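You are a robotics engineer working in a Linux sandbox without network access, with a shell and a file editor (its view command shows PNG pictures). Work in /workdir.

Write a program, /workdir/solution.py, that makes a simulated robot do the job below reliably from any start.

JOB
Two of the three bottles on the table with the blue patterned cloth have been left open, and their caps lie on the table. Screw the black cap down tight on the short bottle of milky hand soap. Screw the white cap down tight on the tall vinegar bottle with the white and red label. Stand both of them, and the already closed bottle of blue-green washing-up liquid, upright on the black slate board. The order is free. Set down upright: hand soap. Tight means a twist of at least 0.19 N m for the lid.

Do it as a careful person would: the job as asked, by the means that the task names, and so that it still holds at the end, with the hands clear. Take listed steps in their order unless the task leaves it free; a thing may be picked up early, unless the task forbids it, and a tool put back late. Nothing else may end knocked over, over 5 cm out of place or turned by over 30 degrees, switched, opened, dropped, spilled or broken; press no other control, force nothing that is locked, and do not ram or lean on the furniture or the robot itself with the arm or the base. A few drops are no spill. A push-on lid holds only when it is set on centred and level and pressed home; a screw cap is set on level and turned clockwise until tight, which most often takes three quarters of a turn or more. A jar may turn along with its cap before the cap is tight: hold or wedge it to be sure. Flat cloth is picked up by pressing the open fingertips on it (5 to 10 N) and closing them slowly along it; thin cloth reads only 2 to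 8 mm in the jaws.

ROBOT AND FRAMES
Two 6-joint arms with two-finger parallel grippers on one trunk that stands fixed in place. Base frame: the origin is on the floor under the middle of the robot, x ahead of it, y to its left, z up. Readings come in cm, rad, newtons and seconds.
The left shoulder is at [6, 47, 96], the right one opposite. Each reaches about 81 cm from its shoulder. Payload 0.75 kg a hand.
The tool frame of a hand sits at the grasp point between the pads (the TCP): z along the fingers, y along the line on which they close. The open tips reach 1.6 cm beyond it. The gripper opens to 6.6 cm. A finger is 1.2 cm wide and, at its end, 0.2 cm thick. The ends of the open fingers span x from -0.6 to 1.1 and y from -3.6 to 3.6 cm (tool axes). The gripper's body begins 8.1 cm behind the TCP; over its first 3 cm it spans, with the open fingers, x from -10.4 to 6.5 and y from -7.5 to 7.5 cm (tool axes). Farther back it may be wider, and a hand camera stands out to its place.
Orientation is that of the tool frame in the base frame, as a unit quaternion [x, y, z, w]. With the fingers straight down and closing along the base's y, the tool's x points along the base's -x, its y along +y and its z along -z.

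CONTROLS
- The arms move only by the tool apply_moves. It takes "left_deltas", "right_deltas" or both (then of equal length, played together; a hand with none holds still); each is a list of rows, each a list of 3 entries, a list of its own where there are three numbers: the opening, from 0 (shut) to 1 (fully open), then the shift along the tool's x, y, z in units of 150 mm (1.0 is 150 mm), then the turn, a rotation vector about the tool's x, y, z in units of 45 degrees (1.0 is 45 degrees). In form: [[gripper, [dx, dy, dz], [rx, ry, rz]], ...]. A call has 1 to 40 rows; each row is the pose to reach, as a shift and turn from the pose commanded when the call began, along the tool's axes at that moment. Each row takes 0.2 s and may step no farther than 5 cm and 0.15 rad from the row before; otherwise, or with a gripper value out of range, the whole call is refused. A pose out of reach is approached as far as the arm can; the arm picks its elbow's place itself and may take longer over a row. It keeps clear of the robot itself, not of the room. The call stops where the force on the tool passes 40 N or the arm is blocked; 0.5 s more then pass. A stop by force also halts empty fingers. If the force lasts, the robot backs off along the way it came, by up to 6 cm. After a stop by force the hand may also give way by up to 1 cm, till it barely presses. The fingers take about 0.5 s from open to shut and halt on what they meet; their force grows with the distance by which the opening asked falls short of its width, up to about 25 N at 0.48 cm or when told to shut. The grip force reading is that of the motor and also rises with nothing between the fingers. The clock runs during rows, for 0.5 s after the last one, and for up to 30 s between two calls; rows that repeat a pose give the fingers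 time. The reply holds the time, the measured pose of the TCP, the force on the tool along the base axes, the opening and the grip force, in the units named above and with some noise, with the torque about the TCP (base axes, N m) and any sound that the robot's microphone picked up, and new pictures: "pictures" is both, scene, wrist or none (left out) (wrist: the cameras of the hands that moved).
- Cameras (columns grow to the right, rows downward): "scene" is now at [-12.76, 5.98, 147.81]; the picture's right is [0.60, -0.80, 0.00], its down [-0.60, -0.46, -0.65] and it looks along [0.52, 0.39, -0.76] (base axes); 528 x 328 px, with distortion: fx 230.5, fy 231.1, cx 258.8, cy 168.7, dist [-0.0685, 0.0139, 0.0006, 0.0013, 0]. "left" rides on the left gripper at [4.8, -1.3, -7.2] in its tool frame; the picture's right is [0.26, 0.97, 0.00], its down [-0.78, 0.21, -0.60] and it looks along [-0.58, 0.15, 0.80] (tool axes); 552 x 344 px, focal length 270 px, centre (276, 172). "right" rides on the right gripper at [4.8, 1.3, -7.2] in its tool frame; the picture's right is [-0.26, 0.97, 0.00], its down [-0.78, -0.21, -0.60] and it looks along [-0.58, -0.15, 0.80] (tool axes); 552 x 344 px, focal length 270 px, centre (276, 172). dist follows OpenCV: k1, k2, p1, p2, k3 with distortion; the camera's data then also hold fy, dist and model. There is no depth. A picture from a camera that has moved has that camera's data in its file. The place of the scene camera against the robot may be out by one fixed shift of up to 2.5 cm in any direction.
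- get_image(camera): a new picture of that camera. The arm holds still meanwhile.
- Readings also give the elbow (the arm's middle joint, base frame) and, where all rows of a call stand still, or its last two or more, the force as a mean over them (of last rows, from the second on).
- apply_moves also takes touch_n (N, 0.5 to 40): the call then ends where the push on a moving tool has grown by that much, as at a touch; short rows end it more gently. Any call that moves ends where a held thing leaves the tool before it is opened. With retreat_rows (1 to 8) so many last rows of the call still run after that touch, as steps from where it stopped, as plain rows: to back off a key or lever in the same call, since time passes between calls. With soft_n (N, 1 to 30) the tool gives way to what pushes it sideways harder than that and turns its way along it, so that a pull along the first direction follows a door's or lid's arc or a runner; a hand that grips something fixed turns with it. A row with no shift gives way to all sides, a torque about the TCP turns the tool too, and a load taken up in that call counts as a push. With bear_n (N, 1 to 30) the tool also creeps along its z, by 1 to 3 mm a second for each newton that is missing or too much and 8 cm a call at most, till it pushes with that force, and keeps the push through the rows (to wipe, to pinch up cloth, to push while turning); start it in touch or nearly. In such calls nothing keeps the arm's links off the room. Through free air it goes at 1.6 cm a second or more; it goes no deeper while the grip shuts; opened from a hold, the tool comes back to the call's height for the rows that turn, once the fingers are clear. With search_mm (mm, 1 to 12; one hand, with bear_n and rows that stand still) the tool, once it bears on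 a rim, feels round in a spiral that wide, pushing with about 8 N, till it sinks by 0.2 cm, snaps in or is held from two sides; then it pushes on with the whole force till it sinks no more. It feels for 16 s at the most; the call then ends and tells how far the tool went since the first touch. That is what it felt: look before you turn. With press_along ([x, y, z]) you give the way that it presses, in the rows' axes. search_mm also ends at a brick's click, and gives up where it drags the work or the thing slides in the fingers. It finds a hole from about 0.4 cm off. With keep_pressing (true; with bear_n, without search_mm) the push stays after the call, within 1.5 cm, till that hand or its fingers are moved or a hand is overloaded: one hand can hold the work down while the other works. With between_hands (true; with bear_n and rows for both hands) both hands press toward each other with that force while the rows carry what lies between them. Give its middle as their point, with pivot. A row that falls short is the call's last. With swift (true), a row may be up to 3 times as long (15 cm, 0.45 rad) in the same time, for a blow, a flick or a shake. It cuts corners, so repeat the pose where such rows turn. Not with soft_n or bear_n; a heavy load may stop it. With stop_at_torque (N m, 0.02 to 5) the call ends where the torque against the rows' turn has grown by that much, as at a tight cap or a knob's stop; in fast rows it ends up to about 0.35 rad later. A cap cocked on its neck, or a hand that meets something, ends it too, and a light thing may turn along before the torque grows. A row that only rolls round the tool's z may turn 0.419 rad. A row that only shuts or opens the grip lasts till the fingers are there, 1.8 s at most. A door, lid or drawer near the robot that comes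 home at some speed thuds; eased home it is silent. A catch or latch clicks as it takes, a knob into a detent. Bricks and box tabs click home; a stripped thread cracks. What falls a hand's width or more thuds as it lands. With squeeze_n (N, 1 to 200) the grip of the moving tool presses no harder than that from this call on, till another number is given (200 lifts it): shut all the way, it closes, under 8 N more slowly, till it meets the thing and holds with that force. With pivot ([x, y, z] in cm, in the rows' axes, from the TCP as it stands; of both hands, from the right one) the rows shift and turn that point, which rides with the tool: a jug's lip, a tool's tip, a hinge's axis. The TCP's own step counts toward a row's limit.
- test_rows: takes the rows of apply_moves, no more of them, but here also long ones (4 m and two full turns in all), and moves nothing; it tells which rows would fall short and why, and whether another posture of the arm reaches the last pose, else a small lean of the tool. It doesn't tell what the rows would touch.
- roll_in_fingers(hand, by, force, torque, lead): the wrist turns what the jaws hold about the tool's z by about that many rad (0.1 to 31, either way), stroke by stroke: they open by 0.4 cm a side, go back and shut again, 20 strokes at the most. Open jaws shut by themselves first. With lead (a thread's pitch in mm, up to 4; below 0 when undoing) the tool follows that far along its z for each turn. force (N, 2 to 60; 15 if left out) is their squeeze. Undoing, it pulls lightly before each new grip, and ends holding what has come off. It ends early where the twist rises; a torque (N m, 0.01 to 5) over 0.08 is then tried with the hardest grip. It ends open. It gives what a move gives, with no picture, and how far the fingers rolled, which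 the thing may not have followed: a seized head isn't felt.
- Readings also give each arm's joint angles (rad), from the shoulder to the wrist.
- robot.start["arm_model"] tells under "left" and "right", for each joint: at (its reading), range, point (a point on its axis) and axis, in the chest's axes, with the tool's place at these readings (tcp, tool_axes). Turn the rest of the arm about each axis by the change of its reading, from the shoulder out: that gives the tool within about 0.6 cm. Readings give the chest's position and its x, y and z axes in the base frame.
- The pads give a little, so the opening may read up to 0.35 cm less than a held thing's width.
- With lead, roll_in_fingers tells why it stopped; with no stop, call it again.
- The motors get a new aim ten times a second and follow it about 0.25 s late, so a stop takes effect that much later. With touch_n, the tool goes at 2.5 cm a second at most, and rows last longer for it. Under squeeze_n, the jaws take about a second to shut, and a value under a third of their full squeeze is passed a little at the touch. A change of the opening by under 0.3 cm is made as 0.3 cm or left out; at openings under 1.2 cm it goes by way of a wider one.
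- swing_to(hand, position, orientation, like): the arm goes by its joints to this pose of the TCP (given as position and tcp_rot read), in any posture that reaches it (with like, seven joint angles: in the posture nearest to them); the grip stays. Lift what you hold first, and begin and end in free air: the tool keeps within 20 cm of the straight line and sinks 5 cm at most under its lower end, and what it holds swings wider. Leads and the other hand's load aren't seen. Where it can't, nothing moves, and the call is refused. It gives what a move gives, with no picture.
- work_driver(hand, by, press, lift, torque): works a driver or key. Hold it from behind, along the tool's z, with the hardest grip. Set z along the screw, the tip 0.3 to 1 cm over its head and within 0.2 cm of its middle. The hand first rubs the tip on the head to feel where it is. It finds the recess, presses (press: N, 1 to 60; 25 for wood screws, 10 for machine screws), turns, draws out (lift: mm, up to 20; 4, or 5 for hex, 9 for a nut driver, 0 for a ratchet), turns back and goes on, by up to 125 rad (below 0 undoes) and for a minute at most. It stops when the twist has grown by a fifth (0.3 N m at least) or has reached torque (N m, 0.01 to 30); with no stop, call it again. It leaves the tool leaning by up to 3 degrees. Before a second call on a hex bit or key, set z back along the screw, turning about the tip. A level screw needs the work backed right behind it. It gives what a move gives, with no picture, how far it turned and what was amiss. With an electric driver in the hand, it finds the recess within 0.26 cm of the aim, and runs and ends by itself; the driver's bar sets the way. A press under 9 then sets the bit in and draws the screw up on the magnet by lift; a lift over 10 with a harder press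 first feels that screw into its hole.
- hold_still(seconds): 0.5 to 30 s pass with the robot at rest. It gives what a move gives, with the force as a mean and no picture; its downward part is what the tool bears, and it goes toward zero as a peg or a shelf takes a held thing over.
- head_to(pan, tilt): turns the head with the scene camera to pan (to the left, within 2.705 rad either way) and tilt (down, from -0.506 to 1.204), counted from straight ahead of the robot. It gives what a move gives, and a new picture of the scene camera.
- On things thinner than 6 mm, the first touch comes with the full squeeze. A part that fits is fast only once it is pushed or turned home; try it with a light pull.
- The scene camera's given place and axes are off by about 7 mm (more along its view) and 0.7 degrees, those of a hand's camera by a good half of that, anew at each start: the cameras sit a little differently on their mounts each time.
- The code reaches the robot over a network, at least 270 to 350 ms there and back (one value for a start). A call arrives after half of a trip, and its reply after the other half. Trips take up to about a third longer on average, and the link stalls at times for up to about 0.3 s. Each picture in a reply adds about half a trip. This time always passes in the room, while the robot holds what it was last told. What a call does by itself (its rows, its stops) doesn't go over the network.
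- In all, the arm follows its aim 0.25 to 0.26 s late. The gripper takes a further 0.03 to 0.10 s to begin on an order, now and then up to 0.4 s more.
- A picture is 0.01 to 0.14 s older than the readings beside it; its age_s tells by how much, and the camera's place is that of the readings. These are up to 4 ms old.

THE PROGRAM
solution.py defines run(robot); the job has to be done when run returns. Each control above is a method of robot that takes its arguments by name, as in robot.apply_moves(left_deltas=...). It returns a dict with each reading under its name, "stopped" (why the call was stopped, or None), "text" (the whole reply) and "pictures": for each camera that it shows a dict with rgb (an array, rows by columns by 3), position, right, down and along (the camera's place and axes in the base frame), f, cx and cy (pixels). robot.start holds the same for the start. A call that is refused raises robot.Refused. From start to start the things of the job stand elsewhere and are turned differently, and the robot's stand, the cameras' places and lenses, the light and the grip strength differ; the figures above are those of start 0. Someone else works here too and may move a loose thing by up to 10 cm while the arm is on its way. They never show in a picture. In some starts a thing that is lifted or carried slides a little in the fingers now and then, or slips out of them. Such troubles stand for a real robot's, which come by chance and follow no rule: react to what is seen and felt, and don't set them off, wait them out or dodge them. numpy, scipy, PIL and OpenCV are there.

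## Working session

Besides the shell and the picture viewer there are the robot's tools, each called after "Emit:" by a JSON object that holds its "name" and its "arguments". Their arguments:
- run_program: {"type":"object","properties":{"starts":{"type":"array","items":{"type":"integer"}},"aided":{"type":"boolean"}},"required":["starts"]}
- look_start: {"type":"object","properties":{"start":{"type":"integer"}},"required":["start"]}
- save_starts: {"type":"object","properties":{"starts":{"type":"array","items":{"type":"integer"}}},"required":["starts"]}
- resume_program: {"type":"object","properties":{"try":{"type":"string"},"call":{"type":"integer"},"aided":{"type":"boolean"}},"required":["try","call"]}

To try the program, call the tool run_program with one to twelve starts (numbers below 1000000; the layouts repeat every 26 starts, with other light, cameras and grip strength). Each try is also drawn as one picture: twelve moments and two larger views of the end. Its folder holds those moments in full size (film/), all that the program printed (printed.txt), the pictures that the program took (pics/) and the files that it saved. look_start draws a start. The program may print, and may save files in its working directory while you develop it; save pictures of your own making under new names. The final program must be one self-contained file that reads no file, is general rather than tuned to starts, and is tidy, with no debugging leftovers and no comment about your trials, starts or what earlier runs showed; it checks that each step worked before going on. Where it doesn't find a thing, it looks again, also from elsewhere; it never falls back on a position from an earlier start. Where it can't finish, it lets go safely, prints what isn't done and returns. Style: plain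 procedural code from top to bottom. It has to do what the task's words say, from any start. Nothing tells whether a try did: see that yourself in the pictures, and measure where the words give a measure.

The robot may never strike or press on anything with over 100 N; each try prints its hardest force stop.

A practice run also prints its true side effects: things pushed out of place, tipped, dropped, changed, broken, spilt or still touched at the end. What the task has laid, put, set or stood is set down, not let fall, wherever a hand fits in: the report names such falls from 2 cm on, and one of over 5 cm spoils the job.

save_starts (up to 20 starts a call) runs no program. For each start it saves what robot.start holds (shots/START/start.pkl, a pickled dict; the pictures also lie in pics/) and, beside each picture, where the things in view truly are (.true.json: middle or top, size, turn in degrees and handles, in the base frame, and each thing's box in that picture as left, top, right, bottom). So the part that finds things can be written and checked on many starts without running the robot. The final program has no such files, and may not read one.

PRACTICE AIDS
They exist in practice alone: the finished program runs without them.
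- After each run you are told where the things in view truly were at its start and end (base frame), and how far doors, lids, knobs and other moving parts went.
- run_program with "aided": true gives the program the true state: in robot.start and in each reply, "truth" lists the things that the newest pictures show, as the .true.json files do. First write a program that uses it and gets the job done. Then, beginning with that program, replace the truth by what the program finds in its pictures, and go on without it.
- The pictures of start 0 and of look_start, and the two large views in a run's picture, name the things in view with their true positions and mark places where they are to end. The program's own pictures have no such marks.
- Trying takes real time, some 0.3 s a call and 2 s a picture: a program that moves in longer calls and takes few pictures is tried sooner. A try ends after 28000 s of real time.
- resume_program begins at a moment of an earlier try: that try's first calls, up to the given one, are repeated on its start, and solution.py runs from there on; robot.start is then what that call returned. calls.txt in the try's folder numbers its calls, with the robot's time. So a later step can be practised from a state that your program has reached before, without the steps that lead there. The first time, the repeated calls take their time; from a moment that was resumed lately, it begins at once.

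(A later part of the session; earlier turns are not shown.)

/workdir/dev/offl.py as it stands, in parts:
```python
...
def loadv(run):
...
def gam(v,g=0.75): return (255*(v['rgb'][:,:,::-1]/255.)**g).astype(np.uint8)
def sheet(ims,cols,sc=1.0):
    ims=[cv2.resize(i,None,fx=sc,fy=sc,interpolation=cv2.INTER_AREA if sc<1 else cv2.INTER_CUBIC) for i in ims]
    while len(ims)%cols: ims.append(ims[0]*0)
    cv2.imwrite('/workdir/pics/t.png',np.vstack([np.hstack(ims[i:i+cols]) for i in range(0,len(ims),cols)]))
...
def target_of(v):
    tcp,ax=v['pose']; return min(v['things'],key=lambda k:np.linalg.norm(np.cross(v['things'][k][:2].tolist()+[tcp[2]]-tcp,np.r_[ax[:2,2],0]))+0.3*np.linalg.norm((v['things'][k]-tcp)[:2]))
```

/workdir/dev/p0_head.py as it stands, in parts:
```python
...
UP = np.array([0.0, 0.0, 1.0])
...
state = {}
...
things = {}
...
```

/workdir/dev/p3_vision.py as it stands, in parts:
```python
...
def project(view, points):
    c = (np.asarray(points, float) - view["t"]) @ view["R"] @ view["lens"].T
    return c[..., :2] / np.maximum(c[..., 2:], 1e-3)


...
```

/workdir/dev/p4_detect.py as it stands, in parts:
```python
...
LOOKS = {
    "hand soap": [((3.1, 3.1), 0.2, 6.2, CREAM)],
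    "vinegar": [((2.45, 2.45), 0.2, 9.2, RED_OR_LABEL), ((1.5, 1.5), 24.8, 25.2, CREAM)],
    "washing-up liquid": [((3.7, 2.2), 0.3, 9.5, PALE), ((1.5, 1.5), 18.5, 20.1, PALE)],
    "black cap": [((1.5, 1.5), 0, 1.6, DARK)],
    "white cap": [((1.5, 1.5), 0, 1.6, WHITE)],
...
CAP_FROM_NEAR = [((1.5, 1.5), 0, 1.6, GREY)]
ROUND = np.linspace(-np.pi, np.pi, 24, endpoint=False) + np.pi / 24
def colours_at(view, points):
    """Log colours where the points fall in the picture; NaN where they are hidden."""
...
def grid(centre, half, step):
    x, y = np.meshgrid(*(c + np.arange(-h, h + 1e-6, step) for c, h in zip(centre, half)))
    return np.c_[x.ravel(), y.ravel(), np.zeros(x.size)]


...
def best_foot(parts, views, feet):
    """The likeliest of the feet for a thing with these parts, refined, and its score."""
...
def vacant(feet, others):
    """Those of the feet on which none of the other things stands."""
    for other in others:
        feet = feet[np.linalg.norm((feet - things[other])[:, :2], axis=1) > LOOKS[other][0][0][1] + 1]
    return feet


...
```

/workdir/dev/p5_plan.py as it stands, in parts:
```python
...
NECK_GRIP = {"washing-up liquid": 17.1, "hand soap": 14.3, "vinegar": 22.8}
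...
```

```bash
cd /workdir/runs; cat 027_start15/printed.txt; echo ------; cat 027_start16/printed.txt
```

```text
[32 97s] shared [1079 1572  907 1057 1995  750 2082  954 1881 1708 1250  852  871] 
[32 97s] calibrated True 9.00 75.03 
[32 97s] slate [63.  7.] 0.00 0.86 
[32 97s] found hand soap [36.72 24.1  75.03] 0.56 -13.80 
[32 97s] found vinegar [ 29.87 -13.07  75.03] 0.59 -19.13 
[32 97s] found washing-up liquid [28.96 10.4  75.03] 0.58 -21.34 
[32 97s] found black cap [26.54 26.9  75.03] 0.53 -21.46 
[32 97s] found white cap [75.61 48.18 75.03] 0.27 -36.18 
== checkpoint 32 located
[32 97s] move washing-up liquid left 0.30 [28.96 10.4  -1.22] [67.96  7.4  -0.87] 65.62 
[34 134s] confirm washing-up liquid [ 0.02 -1.03  0.  ] 0.52 2 [ 0.02 -1.03  0.  ] 0.53 
[36 138s] confirm washing-up liquid [-0.04 -0.66  0.  ] 0.58 2 [-0.04 -0.66  0.  ] 0.58 
[38 143s] gripped washing-up liquid 2.36 [ 0.12  0.14 17.11] 
[41 149s] carry washing-up liquid 2.32 [-0.06 -0.11  0.47] 
[42 152s] carry washing-up liquid 2.32 [-0.06  0.04 -0.1 ] 
[43 154s] carry washing-up liquid 2.32 [ 0.04 -0.16  0.43] 
[44 157s] carry washing-up liquid 2.32 [ 0.07  0.18 -0.69] 
[46 159s]   descended [ 0.12 -0.17  0.41] 
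[47 162s] down washing-up liquid [ 0.24 -0.2  -0.01] 2.32 
[50 168s] confirm washing-up liquid [ 0.75 -0.33  0.  ] 0.58 2 [ 0.75 -0.32  0.  ] 0.58 
== checkpoint 50 step
[51 174s] work cost hand soap inf 9.23 
[51 174s] move hand soap left 0.30 [36.72 24.1  -1.92] [38.22 13.6  -1.92] 9.23 
[53 184s] confirm hand soap [0.04 0.21 0.  ] 0.50 1 [0.04 0.21 0.  ] 0.50 
[55 187s] confirm hand soap [0.   0.23 0.  ] 0.51 1 [0.   0.23 0.  ] 0.51 
[57 192s] gripped hand soap 2.05 [ 0.   -0.25 14.41] 
[59 196s] carry hand soap 2.05 [-0.06  0.38  0.07] 
[61 199s]   descended [ 0.04 -0.06 -0.14] 
[62 202s] down hand soap [ 0.15 -0.11  0.11] 2.05 
[65 208s] confirm hand soap [-0.12  0.35  0.  ] 0.96 1 [-0.12  0.35  0.  ] 0.96 
== checkpoint 65 step
[66 212s] work cost hand soap 5.33 None 
[66 212s] cap hand soap left 
[68 217s] confirm black cap [0.  0.1 0. ] 1.00 1 [0.  0.1 0. ] 1.00 
[73 224s]   descended [ 0.15 -0.16  0.04] 
[74 226s] gripped black cap 2.85 [ 0.12 -0.14  1.85] 
[78 242s] confirm hand soap [-0.13  0.17  0.  ] 0.79 1 [-0.13  0.17  0.  ] 0.79 
[80 245s] confirm hand soap [-0.1  0.2  0. ] 0.86 1 [-0.1  0.2  0. ] 0.86 
[82 249s] gripped hand soap 6.19 [-0.35 -0.3   7.68] 
== checkpoint 82 held
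[84 251s] held cap [ 0.08  0.01  0.01 -0.03] 0.66 
[84 251s] top hand soap [ 0.03  0.32 -0.2  -0.  ] 0.64 
[88 257s]   descended [ 0.02 -0.07 -0.07] 
[89 261s] set hand soap [ 0.23 -0.05  0.8 ]  
[92 265s] top hand soap [ 0.13 -0.09  0.09 -0.  ] 0.74 
[92 265s] cap on neck hand soap  
[96 271s]   descended [-0.07  0.13  0.  ] 
[97 272s] regripped hand soap 2.81 
   [98] stopped: stopped in row 34 (left hand): the torque grew by the amount asked; the commanded pose is now the measured one
[101 286s] tighten [0.3  0.37 0.6 ] 2.81 
[101 286s] turned hand soap 4.75 True [-0.04  0.07 16.19]  
== checkpoint 105 step
[108 309s] move hand soap left 0.30 [38.53 13.72 -0.52] [59.53  6.22 -0.17] 27.17 
[110 320s] confirm hand soap [-0.13  0.16  0.  ] 0.79 2 [-0.13  0.16  0.  ] 0.79 
[112 323s] confirm hand soap [-0.18  0.22  0.  ] 0.82 2 [-0.18  0.22  0.  ] 0.82 
[115 329s] gripped hand soap 2.58 [ 0.1  -0.06 15.42] 
[118 335s] carry hand soap 2.58 [-0.16 -0.09  0.02] 
[119 338s] carry hand soap 2.58 [-0.05  0.07 -0.15] 
[121 340s]   descended [ 0.18 -0.1   0.43] 
[122 343s] down hand soap [ 0.3  -0.16 -0.02] 2.58 
[125 348s] confirm hand soap [-0.12  0.12  0.  ] 0.93 2 [-0.12  0.12  0.  ] 0.93 
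== checkpoint 125 step
[126 355s] work cost vinegar inf None 
[126 355s] move vinegar left 0.30 [ 29.87 -13.07  -1.75] [29.87 -1.07 -1.75] 4.74 
[128 374s] confirm vinegar [0.05 0.16 0.  ] 0.82 2 [0.05 0.16 0.  ] 0.82 
[130 377s] confirm vinegar [0.02 0.16 0.  ] 0.94 2 [0.02 0.16 0.  ] 0.94 
[132 381s] gripped vinegar 2.09 [ 0.1  -0.15 22.84] 
[135 387s] carry vinegar 2.09 [-0.16 -0.25  0.8 ] 
[136 388s] carry vinegar 2.09 [-0.01  0.01  0.14] 
[138 391s]   descended [ 0.05 -0.07 -0.03] 
[139 394s] down vinegar [ 0.05 -0.17  0.07] 2.09 
[142 400s] confirm vinegar [ 0.01 -0.15  0.  ] 0.81 2 [ 0.01 -0.15  0.  ] 0.81 
== checkpoint 142 step
[143 405s] work cost vinegar inf None 
Trouble: no bottle can be reached.
[143 405s] trouble  
[178 528s] slate [62.5  7. ] 0.00 0.51 
[178 528s]    before [0.51] 
[178 528s] found hand soap [59.66  5.89 76.83] 0.65 2.19 
[178 528s] found vinegar [29.9  -1.45 75.03] 0.64 -19.10 
[178 528s] found washing-up liquid [68.54  7.11 76.83] 0.26 2.59 
[178 528s] elsewhere white cap [26.8  -6.99 75.03] 0.65 [75.55 49.14 75.03] 0.13 
[178 528s] found white cap [26.8  -6.99 75.03] 0.65 -21.20 
== checkpoint 178 located
[178 528s] work cost vinegar inf 10.54 
[178 528s] move vinegar right 0.30 [29.9  -1.45 -0.17] [ 35.9  -14.95  -0.17] 10.54 
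[180 553s] confirm vinegar [-0.13 -0.    0.  ] 0.99 2 [-0.12  0.    0.  ] 0.99 
[182 556s] confirm vinegar [-0.16  0.02 -0.  ] 0.84 2 [-0.16  0.02 -0.  ] 0.84 
[185 561s] gripped vinegar 2.13 [ 0.02 -0.13 22.74] 
[188 567s] carry vinegar 2.05 [0.01 0.1  0.35] 
[189 569s] carry vinegar 2.05 [0.12 0.01 0.17] 
[191 572s]   descended [ 0.   -0.01  0.1 ] 
[192 574s] down vinegar [0.12 0.12 0.08] 2.05 
[195 580s] confirm vinegar [-0.32  0.04  0.  ] 0.60 2 [-0.32  0.04  0.  ] 0.60 
== checkpoint 195 step
[196 586s] work cost vinegar 4.86 None 
[196 586s] cap vinegar right 
[198 592s] confirm white cap [-0.03  0.02  0.  ] 1.00 1 [-0.03  0.02  0.  ] 1.00 
[203 600s]   descended [-0.14 -0.12 -0.16] 
[204 602s] gripped white cap 2.81 [-0.02  0.03  1.69] 
[208 621s] confirm vinegar [ 0.25 -0.25  0.  ] 0.59 1 [ 0.25 -0.25  0.  ] 0.59 
[210 624s] confirm vinegar [ 0.53 -0.4   0.  ] 0.38 1 [ 3.15 -5.2   0.  ] 0.50 
[212 628s] gripped vinegar 4.83 [-0.29  0.17 14.16] 
== checkpoint 212 held
[214 630s] held cap [-0.06  0.01  0.17  0.01] 0.63 
[214 630s] top vinegar [-0.04 -0.24  0.07  0.  ] 0.56 
[218 636s]   descended [-0.04 -0.08  0.16] 
[219 640s] set vinegar [ 0.45 -0.05  0.71]  
[222 644s] top vinegar [ 0.36 -0.03  0.34 -0.  ] 0.56 
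[222 644s] cap on neck vinegar  
[226 650s]   descended [-0.05  0.    0.2 ] 
[227 651s] regripped vinegar 2.81 
   [228] stopped: stopped in row 36 (right hand): the torque grew by the amount asked; the commanded pose is now the measured one
[231 664s] tighten [0.35 0.33 0.57] 2.81 
[231 664s] turned vinegar 5.08 True [-0.3   0.03 27.35]  
== checkpoint 235 step
[237 683s] move vinegar left 0.30 [ 36.34 -15.1   -0.7 ] [51.34  7.4  -0.17] 12.96 
[239 694s] confirm vinegar [-0.14  0.48  0.  ] 0.54 2 [0.05 0.35 0.  ] 0.55 
[241 697s] confirm vinegar [0.44 0.08 0.  ] 0.47 2 [0.44 0.08 0.  ] 0.51 
[243 701s] gripped vinegar 1.94 [-0.07 -0.1  22.55] 
[246 707s] carry vinegar 1.94 [ 0.15 -0.13  0.59] 
[247 710s] carry vinegar 1.94 [-0.35  0.15  0.67] 
[248 712s] carry vinegar 1.94 [ 0.14 -0.03 -0.09] 
[250 714s]   descended [0.02 0.08 0.02] 
[251 717s] down vinegar [ 0.03 -0.1  -0.18] 1.94 
[254 722s] confirm vinegar [-0.45  0.57  0.  ] 0.60 2 [-0.45  0.57  0.  ] 0.61 
== checkpoint 254 step
[287 830s] slate [62.5  7.5] 1.50 0.27 
[287 830s]    before [0.23] 
[287 830s] found hand soap [59.62  6.06 76.83] 0.55 2.36 
[287 830s] found vinegar [51.05  7.84 76.83] 0.54 2.05 
[287 830s] found washing-up liquid [68.63  7.16 76.83] 0.29 2.54 
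Done.
real 2330 [(218, 1862), (69, 219)]
------
[35 100s] shared [2197 1225 1596 1421 1544 2098 2229 1824 1295 1741 1861 2040 1896 1473] 
[35 100s] calibrated True 5.00 75.08 
[35 100s] slate [59.5  5. ] 0.00 0.86 
[35 100s] found hand soap [37.5  18.82 75.08] 0.32 -10.52 
[35 100s] found vinegar [33.21 -1.88 75.08] 0.58 -12.29 
[35 100s] found washing-up liquid [37.74  7.16 75.08] 0.40 -9.06 
[35 100s] found black cap [27.49 21.7  75.08] 0.46 -17.01 
[35 100s] found white cap [ 27.31 -12.09  75.08] 0.67 -17.19 
== checkpoint 35 located
[35 100s] move washing-up liquid left 0.30 [37.74  7.16 -0.52] [66.24  4.16 -0.35] 46.35 
[37 139s] confirm washing-up liquid [ 0.46 -0.14  0.  ] 0.32 2 [ 0.46 -0.14  0.  ] 0.32 
[39 143s] confirm washing-up liquid [ 0.31 -0.11  0.  ] 0.36 2 [ 0.31 -0.11  0.  ] 0.36 
[41 148s] gripped washing-up liquid 2.37 [ 0.12 -0.07 17.18] 
[44 154s] carry washing-up liquid 2.37 [-0.12  0.04  0.47] 
[45 156s] carry washing-up liquid 2.37 [ 0.06 -0.19 -0.24] 
[46 159s] carry washing-up liquid 2.37 [ 0.06 -0.09 -0.16] 
[48 161s]   descended [-0.07 -0.09  0.06] 
[49 164s] down washing-up liquid [-0.11 -0.2   0.09] 2.37 
[52 169s] confirm washing-up liquid [ 0.61 -0.47  0.  ] 0.35 2 [ 0.61 -0.47  0.  ] 0.35 
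== checkpoint 52 step
[53 177s] work cost hand soap inf None 
[53 177s] work cost vinegar inf 10.99 
[53 177s] move vinegar right 0.30 [33.21 -1.88 -0.17] [ 36.21 -15.38  -0.17] 10.99 
[55 192s] confirm vinegar [-0.22 -0.03  0.  ] 0.66 2 [-0.22 -0.03  0.  ] 0.66 
[57 195s] confirm vinegar [-0.2   0.02  0.  ] 0.71 2 [-0.2   0.03  0.  ] 0.71 
[60 200s] gripped vinegar 2.09 [ 0.05 -0.07 22.65] 
[63 206s] carry vinegar 2.09 [-0.09 -0.07  0.47] 
[64 207s] carry vinegar 2.09 [0.26 0.1  0.02] 
[66 210s]   descended [-0.03 -0.13  0.05] 
[67 213s] down vinegar [ 0.03 -0.02 -0.15] 2.09 
[70 219s] confirm vinegar [-0.52  0.2  -0.  ] 0.53 2 [-0.52  0.2  -0.  ] 0.53 
== checkpoint 70 step
[71 226s] work cost hand soap inf 6.40 
[71 226s] move hand soap left 0.30 [37.5  18.82 -2.09] [33.    9.82 -2.09] 6.40 
[73 235s] confirm hand soap [0.18 0.19 0.  ] 0.56 1 [0.18 0.19 0.  ] 0.56 
[75 238s] confirm hand soap [0.12 0.25 0.  ] 0.50 1 [0.13 0.25 0.  ] 0.50 
[77 242s] gripped hand soap 2.14 [ 0.08 -0.03 14.52] 
[80 247s] carry hand soap 2.14 [ 0.05 -0.02  0.03] 
[82 250s]   descended [-0.02  0.05  0.12] 
[83 253s] down hand soap [0.04 0.04 0.27] 2.14 
[86 258s] confirm hand soap [-0.07  0.22  0.  ] 0.34 1 [-0.07  0.22  0.  ] 0.35 
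== checkpoint 86 step
[87 262s] work cost hand soap 2.51 None 
[87 262s] cap hand soap left 
[89 267s] confirm black cap [-0.05  0.18  0.  ] 1.00 1 [-0.05  0.18  0.  ] 1.00 
[94 274s]   descended [0.03 0.04 0.06] 
[95 276s] gripped black cap 2.85 [-0.01  0.07  1.83] 
[99 292s] confirm hand soap [-0.22 -0.07  0.  ] 0.68 1 [-0.22 -0.07  0.  ] 0.68 
[101 294s] confirm hand soap [-0.15  0.    0.  ] 0.72 1 [-0.15  0.    0.  ] 0.72 
[103 298s] gripped hand soap 6.12 [-0.09 -0.32  7.52] 
== checkpoint 103 held
[105 300s] held cap [ 0.02  0.04 -0.03 -0.02] 0.65 
[105 300s] top hand soap [ 0.13  0.39 -0.17 -0.  ] 0.53 
[109 306s]   descended [ 0.01 -0.02  0.05] 
[110 310s] set hand soap [ 0.11 -0.06  0.03]  
[111 313s] set hand soap [ 0.31 -0.14  0.82]  
[114 317s] top hand soap [ 0.17 -0.1   0.1   0.  ] 0.66 
[114 317s] cap on neck hand soap  
[118 323s]   descended [-0.06  0.01  0.09] 
[119 324s] regripped hand soap 2.83 
   [120] stopped: stopped in row 34 (left hand): the torque grew by the amount asked; the commanded pose is now the measured one
[123 339s] tighten [0.35 0.38 0.57] 2.81 
[123 339s] turned hand soap 4.76 True [ 0.03  0.1  16.09]  
== checkpoint 127 step
[129 360s] move hand soap left 0.65 [33.33 10.14 -0.17] [57.33  5.64 -0.35] 18.51 
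[131 370s] confirm hand soap [-0.17  0.18  0.  ] 0.47 2 [-0.17  0.18  0.  ] 0.47 
[133 373s] confirm hand soap [-0.23  0.1   0.  ] 0.55 2 [-0.22  0.1   0.  ] 0.55 
[136 379s] gripped hand soap 2.60 [ 0.11 -0.08 15.34] 
[138 383s] carry hand soap 2.60 [-0.05 -0.12  0.07] 
[139 386s] carry hand soap 2.60 [-0.23 -0.03 -0.11] 
[140 387s] carry hand soap 2.60 [ 0.04 -0.06 -0.24] 
[142 390s]   descended [-0.05 -0.06  0.29] 
[143 392s] down hand soap [-0.04 -0.18 -0.06] 2.60 
[146 398s] confirm hand soap [-0.23  0.3   0.  ] 0.91 2 [-0.22  0.3   0.  ] 0.91 
== checkpoint 146 step
[147 405s] work cost vinegar 5.99 None 
[147 405s] cap vinegar right 
[149 413s] confirm white cap [ 0.02 -0.18  0.  ] 1.00 1 [ 0.02 -0.18  0.  ] 1.00 
[154 420s]   descended [-0.1  -0.04 -0.07] 
[155 422s] gripped white cap 2.78 [-0.15  0.01  1.69] 
[159 439s] confirm vinegar [-0.08 -0.2   0.  ] 0.74 1 [ 0.52 -1.26 -0.  ] 0.76 
[161 442s] confirm vinegar [-0.11 -0.13  0.  ] 0.40 1 [ 0.64 -1.77  0.  ] 0.65 
Trouble: the vinegar is not where it was.
[161 442s] trouble  
[199 572s] slate [59.5  5. ] -1.50 0.34 
[199 572s]    before [0.33] 
[199 572s] found hand soap [57.08  5.66 76.88] 0.57 2.64 
[199 572s] found vinegar [ 35.9  -15.25  75.08] 0.51 -16.25 
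[199 572s] found washing-up liquid [66.6   3.69 76.88] 0.29 1.39 
[203 593s]   descended [-0.17  0.   -0.03] 
== checkpoint 206 located
[207 603s] work cost vinegar 3.34 None 
[207 603s] cap vinegar right 
[209 610s] confirm white cap [-0.06  0.22  0.  ] 1.00 1 [-0.06  0.23  0.  ] 1.00 
[214 617s]   descended [0.03 0.1  0.01] 
[215 619s] gripped white cap 2.81 [-0.06  0.17  1.82] 
[219 637s] confirm vinegar [ 0.51 -0.76 -0.  ] 0.67 1 [ 0.97 -1.43  0.  ] 0.78 
[221 640s] confirm vinegar [ 0.28 -0.37  0.  ] 0.42 1 [ 1.05 -1.94  0.  ] 0.69 
Trouble: the vinegar is not where it was.
[221 640s] trouble  
[261 786s] slate [59.5  5. ] -1.50 0.41 
[261 786s]    before [0.41] 
[261 786s] found hand soap [57.08  5.57 76.88] 0.56 2.73 
[261 786s] found vinegar [ 35.99 -15.12  75.08] 0.35 -16.12 
[261 786s] found washing-up liquid [66.52  3.68 76.88] 0.26 1.38 
[265 808s]   descended [-0.01 -0.05 -0.05] 
== checkpoint 268 located
[269 819s] work cost vinegar 3.47 None 
[269 819s] cap vinegar right 
[271 825s] confirm white cap [0.07 0.06 0.  ] 1.00 1 [0.07 0.06 0.  ] 1.00 
[276 832s]   descended [0.11 0.16 0.17] 
[277 834s] gripped white cap 2.83 [0.12 0.16 1.97] 
[281 852s] confirm vinegar [ 0.28 -0.44  0.  ] 0.69 1 [ 0.76 -1.29  0.  ] 0.79 
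[283 855s] confirm vinegar [ 0.14 -0.4   0.  ] 0.37 1 [ 0.8 -2.   0. ] 0.59 
Trouble: the vinegar is not where it was.
[283 855s] trouble  
[320 984s] slate [59.5  5. ] -1.50 0.36 
[320 984s]    before [0.34] 
[320 984s] found hand soap [57.02  5.65 76.88] 0.55 2.65 
[320 984s] found vinegar [ 35.85 -15.03  75.08] 0.38 -16.03 
[320 984s] found washing-up liquid [66.58  3.83 76.88] 0.29 1.53 
[324 1002s]   descended [-0.09  0.02 -0.1 ] 
== checkpoint 327 located
[328 1012s] work cost vinegar 3.03 None 
[328 1012s] cap vinegar right 
[330 1019s] confirm white cap [-0.12  0.02  0.  ] 1.00 1 [-0.12  0.02  0.  ] 1.00 
[335 1026s]   descended [ 0.05 -0.04 -0.05] 
[336 1028s] gripped white cap 2.78 [0.11 0.04 1.78] 
[340 1046s] confirm vinegar [ 0.44 -0.59  0.  ] 0.75 1 [ 0.97 -1.47  0.  ] 0.76 
[342 1049s] confirm vinegar [ 0.33 -0.52  0.  ] 0.38 1 [ 0.98 -2.    0.  ] 0.69 
Trouble: the vinegar is not where it was.
[342 1049s] trouble  
[350 1074s]   descended [-0.01 -0.01  0.06] 
Not done: the vinegar is not capped tight; the vinegar does not stand on the slate.
real 4239 [(269, 3685), (86, 347)]
```

```bash
cd /workdir/runs; grep -h -E "confirm" 027_start*/printed.txt | grep -v cap | awk '{print}' | head -0; grep -E "Trouble|elsewhere|stopped|sound|heard" 027_start*/printed.txt; cat ../dev/t_maps.py ../dev/t_rule.py ../dev/sv.py
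```

```text
027_start12/printed.txt:   [104] stopped: stopped in row 34 (left hand): the torque grew by the amount asked; the commanded pose is now the measured one
027_start12/printed.txt:   [176] stopped: stopped in row 34 (right hand): the torque grew by the amount asked; the commanded pose is now the measured one
027_start13/printed.txt:   [104] stopped: stopped in row 34 (left hand): the torque grew by the amount asked; the commanded pose is now the measured one
027_start13/printed.txt:   [189] stopped: stopped in row 34 (right hand): the torque grew by the amount asked; the commanded pose is now the measured one
027_start14/printed.txt:   [104] stopped: stopped in row 34 (left hand): the torque grew by the amount asked; the commanded pose is now the measured one
027_start14/printed.txt:   [182] stopped: stopped in row 34 (right hand): the torque grew by the amount asked; the commanded pose is now the measured one
027_start15/printed.txt:   [98] stopped: stopped in row 34 (left hand): the torque grew by the amount asked; the commanded pose is now the measured one
027_start15/printed.txt:Trouble: no bottle can be reached.
027_start15/printed.txt:[178 528s] elsewhere white cap [26.8  -6.99 75.03] 0.65 [75.55 49.14 75.03] 0.13 
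027_start15/printed.txt:   [228] stopped: stopped in row 36 (right hand): the torque grew by the amount asked; the commanded pose is now the measured one
027_start16/printed.txt:   [120] stopped: stopped in row 34 (left hand): the torque grew by the amount asked; the commanded pose is now the measured one
027_start16/printed.txt:Trouble: the vinegar is not where it was.
027_start16/printed.txt:Trouble: the vinegar is not where it was.
027_start16/printed.txt:Trouble: the vinegar is not where it was.
027_start16/printed.txt:Trouble: the vinegar is not where it was.
027_start17/printed.txt:   [102] stopped: stopped in row 34 (left hand): the torque grew by the amount asked; the commanded pose is now the measured one
027_start17/printed.txt:   [178] stopped: stopped in row 34 (right hand): the torque grew by the amount asked; the commanded pose is now the measured one
027_start18/printed.txt:   [100] stopped: stopped in row 34 (left hand): the torque grew by the amount asked; the commanded pose is now the measured one
027_start18/printed.txt:   [174] stopped: stopped in row 34 (right hand): the torque grew by the amount asked; the commanded pose is now the measured one
027_start19/printed.txt:   [103] stopped: stopped in row 34 (left hand): the torque grew by the amount asked; the commanded pose is now the measured one
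027_start19/printed.txt:Trouble: the vinegar is not where it was.
027_start19/printed.txt:   [221] stopped: stopped in row 34 (right hand): the torque grew by the amount asked; the commanded pose is now the measured one
027_start20/printed.txt:   [103] stopped: stopped in row 34 (left hand): the torque grew by the amount asked; the commanded pose is now the measured one
027_start20/printed.txt:   [177] stopped: stopped in row 34 (right hand): the torque grew by the amount asked; the commanded pose is now the measured one
027_start21/printed.txt:   [117] stopped: stopped in row 34 (left hand): the torque grew by the amount asked; the commanded pose is now the measured one
027_start21/printed.txt:   [179] stopped: stopped in row 34 (right hand): the torque grew by the amount asked; the commanded pose is now the measured one
027_start22/printed.txt:   [118] stopped: stopped in row 34 (left hand): the torque grew by the amount asked; the commanded pose is now the measured one
027_start22/printed.txt:   [189] stopped: stopped in row 33 (right hand): the torque grew by the amount asked; the commanded pose is now the measured one
027_start23/printed.txt:   [101] stopped: stopped in row 34 (left hand): the torque grew by the amount asked; the commanded pose is now the measured one
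027_start23/printed.txt:   [175] stopped: stopped in row 34 (right hand): the torque grew by the amount asked; the commanded pose is now the measured one
from offl import *
def note(*a): pass
TINT=(3.0,6.0,-0.38,0.3,0.3)
out=[]
for run in sys.argv[2:]:
    V=loadv(run); T=truths(run); g=gauge(V,T)
    for i,v in enumerate(V):
        if v['by'] in('move_bottle/reach_in','reach_in/confirm','move_bottle/confirm','cap_bottle/reach_in') and v['things']:
            name=target_of(v)
            if name not in MOUTH: continue
            state['capped']=v['capped']; state['slate']=v['slate']; p=T[v['call']][name]+g
            tcp,ax=v['pose']; d=np.r_[ax[:2,2],0]; d/=np.linalg.norm(d); F=np.c_[d,np.cross(UP,d),UP]
            if np.linalg.norm((p-tcp)[:2])>12: continue
            feet=p+grid((0,0),(12,12),0.3)@F.T
            parts=dict(zip(('a','b'),looks_of(name)))
            M={k:np.array([part_scores([v],feet,part,0.3),np.ones(len(feet))]).reshape(2,81,81) for k,part in parts.items()}
            below,edges=(1.1,CAP_EDGES) if name in state['capped'] else (1.95,RING_EDGES)
            c=feet+(MOUTH[name]-below)*UP; c=np.vstack([p+(MOUTH[name]-below)*UP,c])
            e=edge_strength(v,c,np.tile(UP,(len(c),1)),edges,2.5)[1:].reshape(81,81); M['e']=np.array([e,e*0+1])
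            out.append(dict(run=run,call=v['call'],name=name,capped=name in v['capped'],d=(p-tcp)@d,top=in_sight(v,p+MOUTH[name]*UP),M=M,by=v['by']))
pickle.dump(out,open('/workdir/pics/maps_%s.pkl'%sys.argv[1],'wb'))
from offl import *
D=[m for p in glob.glob('/workdir/pics/maps_*.pkl') for m in pickle.load(open(p,'rb'))]
x,y=np.meshgrid(np.arange(-40,41)*0.3,np.arange(-40,41)*0.3); r=np.hypot(x,y)
def ev(sel,f,least,ratio,win):
    S=[]; miss=[]
    for m in D:
        if not sel(m): continue
        s=f({k:v[0] for k,v in m['M'].items()},m['top']); near=ndimage.maximum_filter(s,5); best=ndimage.maximum_filter(s,win)
        ok=(near>least)&(near>ratio*best); S.append((near[40,40],near[40,40]/best[40,40]))
        miss.append([ok[(r>a)&(r<=b)].mean() for a,b in((1.5,2.5),(2.5,4),(4,10))])
    S=np.array(S); print('  ',len(S),'true',np.sort(S[:,0])[:4],'ratio',np.sort(S[:,1])[:4],'miss',np.mean(miss,0),np.max(miss,0))
for label,f in (('a*e',lambda M,top:np.sqrt(M['a']*M['e']) if top else M['a']),('a*(.2+b)',lambda M,top:np.sqrt(M['a']*(0.2+M['b'])) if top and 'b' in M else M['a']),('a',lambda M,top:M['a'])):
  for least,ratio,win in ((0.17,0.7,31),(0.17,0.7,71)):
    print(label,least,ratio,win)
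    for n in 'wvh': ev(lambda m:m['name'][0]==n,f,least,ratio,win)
from offl import *
# sv.py run cols scale [first last | list]
V=loadv(sys.argv[1]); print(len(V),[(i,v['call'],v['camera'][0],v['by']) for i,v in enumerate(V)] if not sys.argv[4:] else '')
idx=eval('np.r_['+sys.argv[4]+']') if sys.argv[4:] else range(len(V)); ims=[]
for i in idx:
    v=V[i]; im=gam(v); cv2.putText(im,'%d c%d %s %s'%(i,v['call'],v['camera'][0],v['by']),(5,18),0,0.65,(0,255,255),2); ims.append(im)
sheet(ims,int(sys.argv[2]),float(sys.argv[3]))
```

```bash
cd /workdir/dev; python3 sv.py 027_start15 4 0.7 0:13
```

```text
68 
```

View /workdir/pics/t.png

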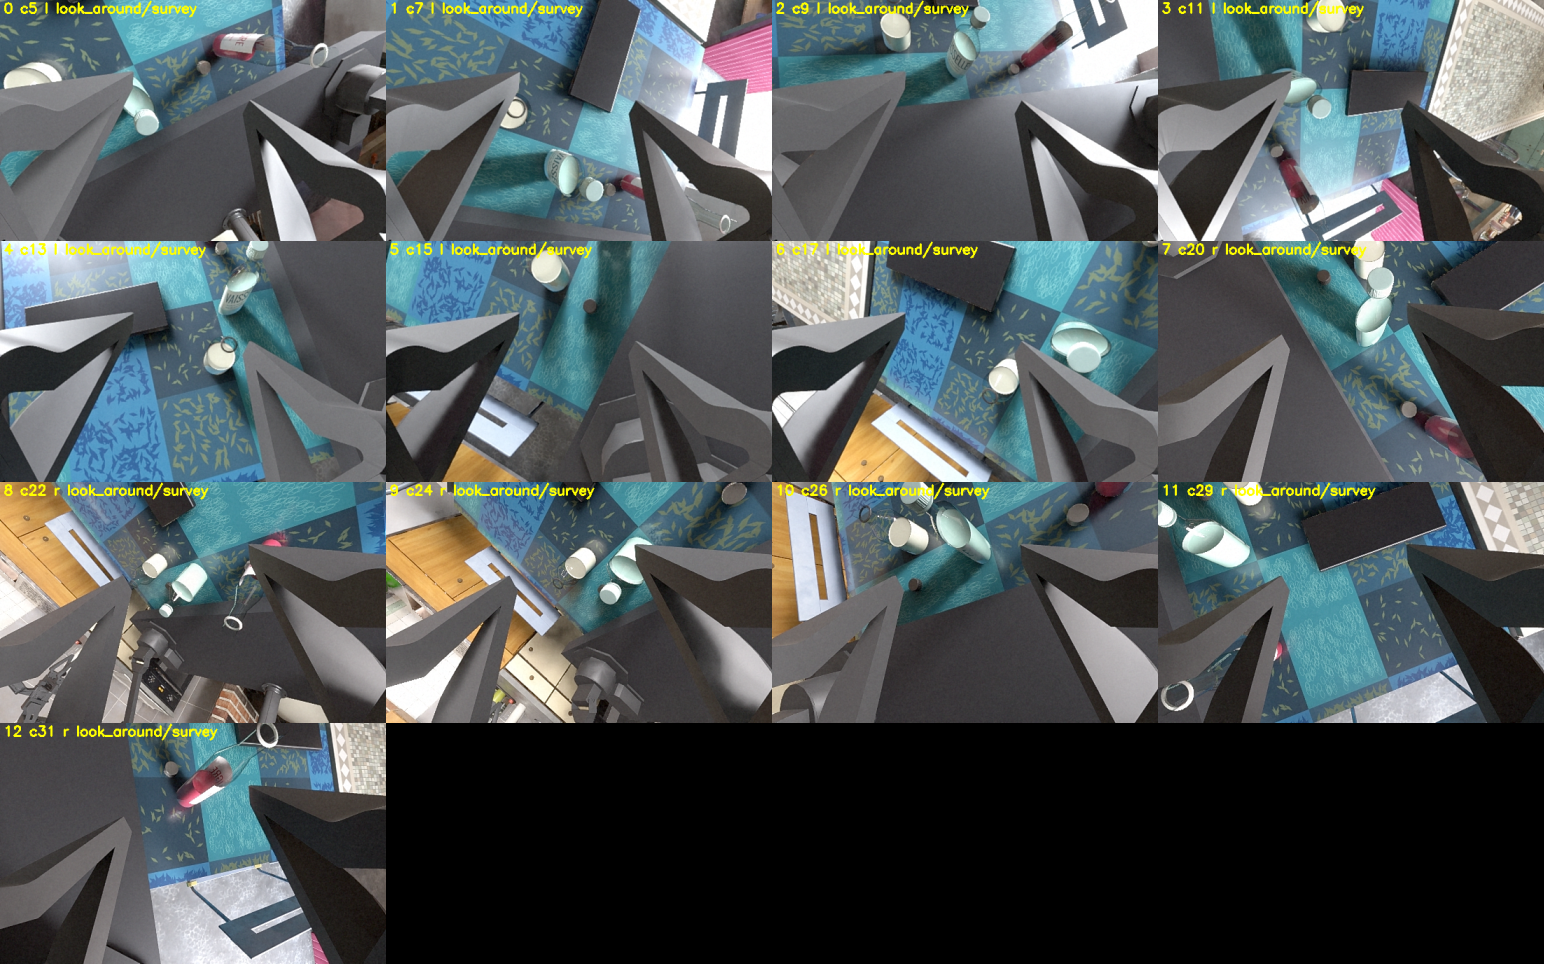

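```bash
cd /workdir/dev; cat > t_caps.py <<'EOF'
from offl import *
def note(*a): pass
runs=sorted(os.path.basename(p) for p in glob.glob('/workdir/runs/02[567]_*'))
for run in runs[int(sys.argv[1])::2]:
    V=loadv(run); n=[i for i,v in enumerate(V) if v['things']][0]; G=V[:n][-14:]
    things.clear(); things.update(V[n]['things']); state['slate']=V[n]['slate']; state['capped']={'washing-up liquid'}
    true={k:things[k] for k in('black cap','white cap')}
    if run=='027_start15': true['white cap']=np.array([26.8,-6.99,state['table']])
    names=list(NECK_GRIP); s=run
    for k in range(4):
        foot,score=best_foot(CAP_FROM_NEAR,G,vacant(grid((51,state['middle']),(33,40),0.42),names))
        things['c%d'%k]=foot; LOOKS['c%d'%k]=CAP_FROM_NEAR; names.append('c%d'%k)
        who=[t[0] for t,p in true.items() if np.linalg.norm(p-foot)<1]
        b=np.array([colours_at(v,(foot+1.6*UP)[None,None])[0,0,1] for v in G]); b=np.sort(b[np.isfinite(b)])
        s+=' | %s %.2f'%(who[0] if who else np.round(foot[:2]-[0,state['middle']]),score)
        if who: s+=' b %.1f %.1f %.1f'%(b[0],np.median(b),b[-1])
    print(s,flush=True)
EOF
(python3 t_caps.py 0 > /tmp/c0.txt 2>&1 & python3 t_caps.py 1 > /tmp/c1.txt 2>&1; wait); cat /tmp/c0.txt /tmp/c1.txt | sort
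```

```text
025_start0 | w 0.81 b 5.4 5.5 5.6 | b 0.68 b 4.0 4.1 5.1 | [ 19. -39.] 0.38 | [20. 39.] 0.35
025_start1 | w 0.68 b 5.3 5.5 5.6 | b 0.57 b 3.5 3.7 3.9 | [23. 37.] 0.23 | [33. 38.] 0.23
025_start2 | b 0.81 b 3.4 3.6 4.6 | w 0.80 b 5.2 5.6 5.6 | [ 19. -38.] 0.46 | [79. 39.] 0.37
025_start4 | b 0.75 b 3.8 4.0 4.2 | w 0.62 b 5.2 5.5 5.6 | [84.  1.] 0.41 | [84. 10.] 0.33
026_start10 | b 0.74 b 3.8 4.1 4.3 | w 0.63 b 4.7 5.5 5.6 | [20. 37.] 0.34 | [33. 38.] 0.28
026_start11 | w 0.80 b 5.1 5.4 5.5 | b 0.72 b 3.8 3.9 5.6 | [74. 37.] 0.41 | [84.  1.] 0.34
026_start3 | w 0.71 b 5.1 5.4 5.6 | b 0.54 b 3.1 3.4 5.5 | [76. 38.] 0.30 | [81. 39.] 0.29
026_start5 | w 0.65 b 4.3 5.3 5.5 | b 0.53 b 3.5 3.7 3.9 | [ 19. -39.] 0.22 | [19. 40.] 0.19
026_start6 | b 0.78 b 3.7 3.9 4.1 | w 0.64 b 4.0 5.4 5.6 | [20. 38.] 0.31 | [53.  5.] 0.27
026_start7 | w 0.70 b 5.3 5.4 5.6 | b 0.58 b 3.8 4.0 4.4 | [20. 36.] 0.26 | [57. 40.] 0.25
026_start8 | b 0.82 b 4.1 4.3 4.4 | w 0.67 b 4.6 5.6 5.6 | [22. 35.] 0.34 | [19. 37.] 0.32
026_start9 | w 0.68 b 4.4 5.5 5.6 | b 0.67 b 3.4 3.6 3.9 | [ 84. -37.] 0.45 | [31. 40.] 0.40
027_start12 | b 0.65 b 3.8 4.1 4.5 | w 0.64 b 4.6 5.4 5.6 | [20. 36.] 0.36 | [19. 38.] 0.27
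027_start13 | w 0.68 b 4.6 5.4 5.6 | b 0.48 b 3.3 3.6 3.8 | [19. 39.] 0.21 | [23. 39.] 0.19
027_start14 | w 0.71 b 5.4 5.6 5.6 | b 0.70 b 3.4 3.7 4.0 | [31. 34.] 0.33 | [57. 38.] 0.26
027_start15 | w 0.79 b 4.3 4.5 4.7 | b 0.59 b 3.6 3.9 5.2 | [84.  4.] 0.38 | [76. 39.] 0.37
027_start16 | w 0.67 b 4.1 5.5 5.6 | b 0.55 b 3.5 3.8 5.4 | [ 84. -32.] 0.23 | [ 83. -20.] 0.16
027_start17 | b 0.64 b 3.9 4.1 5.4 | w 0.64 b 5.5 5.5 5.6 | [67. 39.] 0.34 | [84. 10.] 0.30
027_start18 | w 0.70 b 5.4 5.5 5.6 | b 0.61 b 3.0 3.2 3.5 | [84.  1.] 0.39 | [84.  5.] 0.38
027_start19 | b 0.78 b 3.7 3.9 4.3 | w 0.78 b 4.9 5.5 5.6 | [84. -0.] 0.38 | [ 84. -11.] 0.38
027_start20 | b 0.80 b 3.4 3.7 4.2 | w 0.52 b 5.0 5.4 5.5 | [61. 40.] 0.25 | [32. 39.] 0.23
027_start21 | w 0.66 b 4.3 5.5 5.6 | b 0.65 b 4.1 4.2 4.3 | [ 31. -12.] 0.17 | [19. 40.] 0.20
027_start22 | b 0.62 b 3.4 3.7 4.5 | w 0.57 b 3.4 5.3 5.4 | [ 19. -39.] 0.33 | [45. 40.] 0.29
027_start23 | w 0.78 b 5.4 5.5 5.6 | b 0.70 b 3.6 3.9 4.0 | [ 84. -36.] 0.25 | [28. 40.] 0.24
```

```bash
cd /workdir/dev; cat > t_vin.py <<'EOF'
from offl import *
def note(*a): pass
runs=sorted(os.path.basename(p) for p in glob.glob('/workdir/runs/027_*'))
ims=[]
for run in runs:
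    V=loadv(run)
    W=[v for v in V if v['by']=='reach_in/confirm' and target_of(v)=='vinegar' and 'vinegar' not in v['capped'] and abs(v['pose'][0][2]-v['things']['vinegar'][2]-16)<4]
    for v in W[:2]:
        im=gam(v); p=v['things']['vinegar']
        for h in (0,9.2,16):
            px=project(v,p+np.c_[2.5*np.cos(ROUND),2.5*np.sin(ROUND),h+0*ROUND])
            for x in px: cv2.circle(im,tuple(int(a) for a in x),1,(0,255,255),-1)
        cv2.putText(im,run+' %d'%v['call'],(5,18),0,0.65,(0,255,255),2); ims.append(im[:,90:460])
sheet(ims,6,0.85)
EOF
python3 t_vin.py
```

```text
(no output)
```

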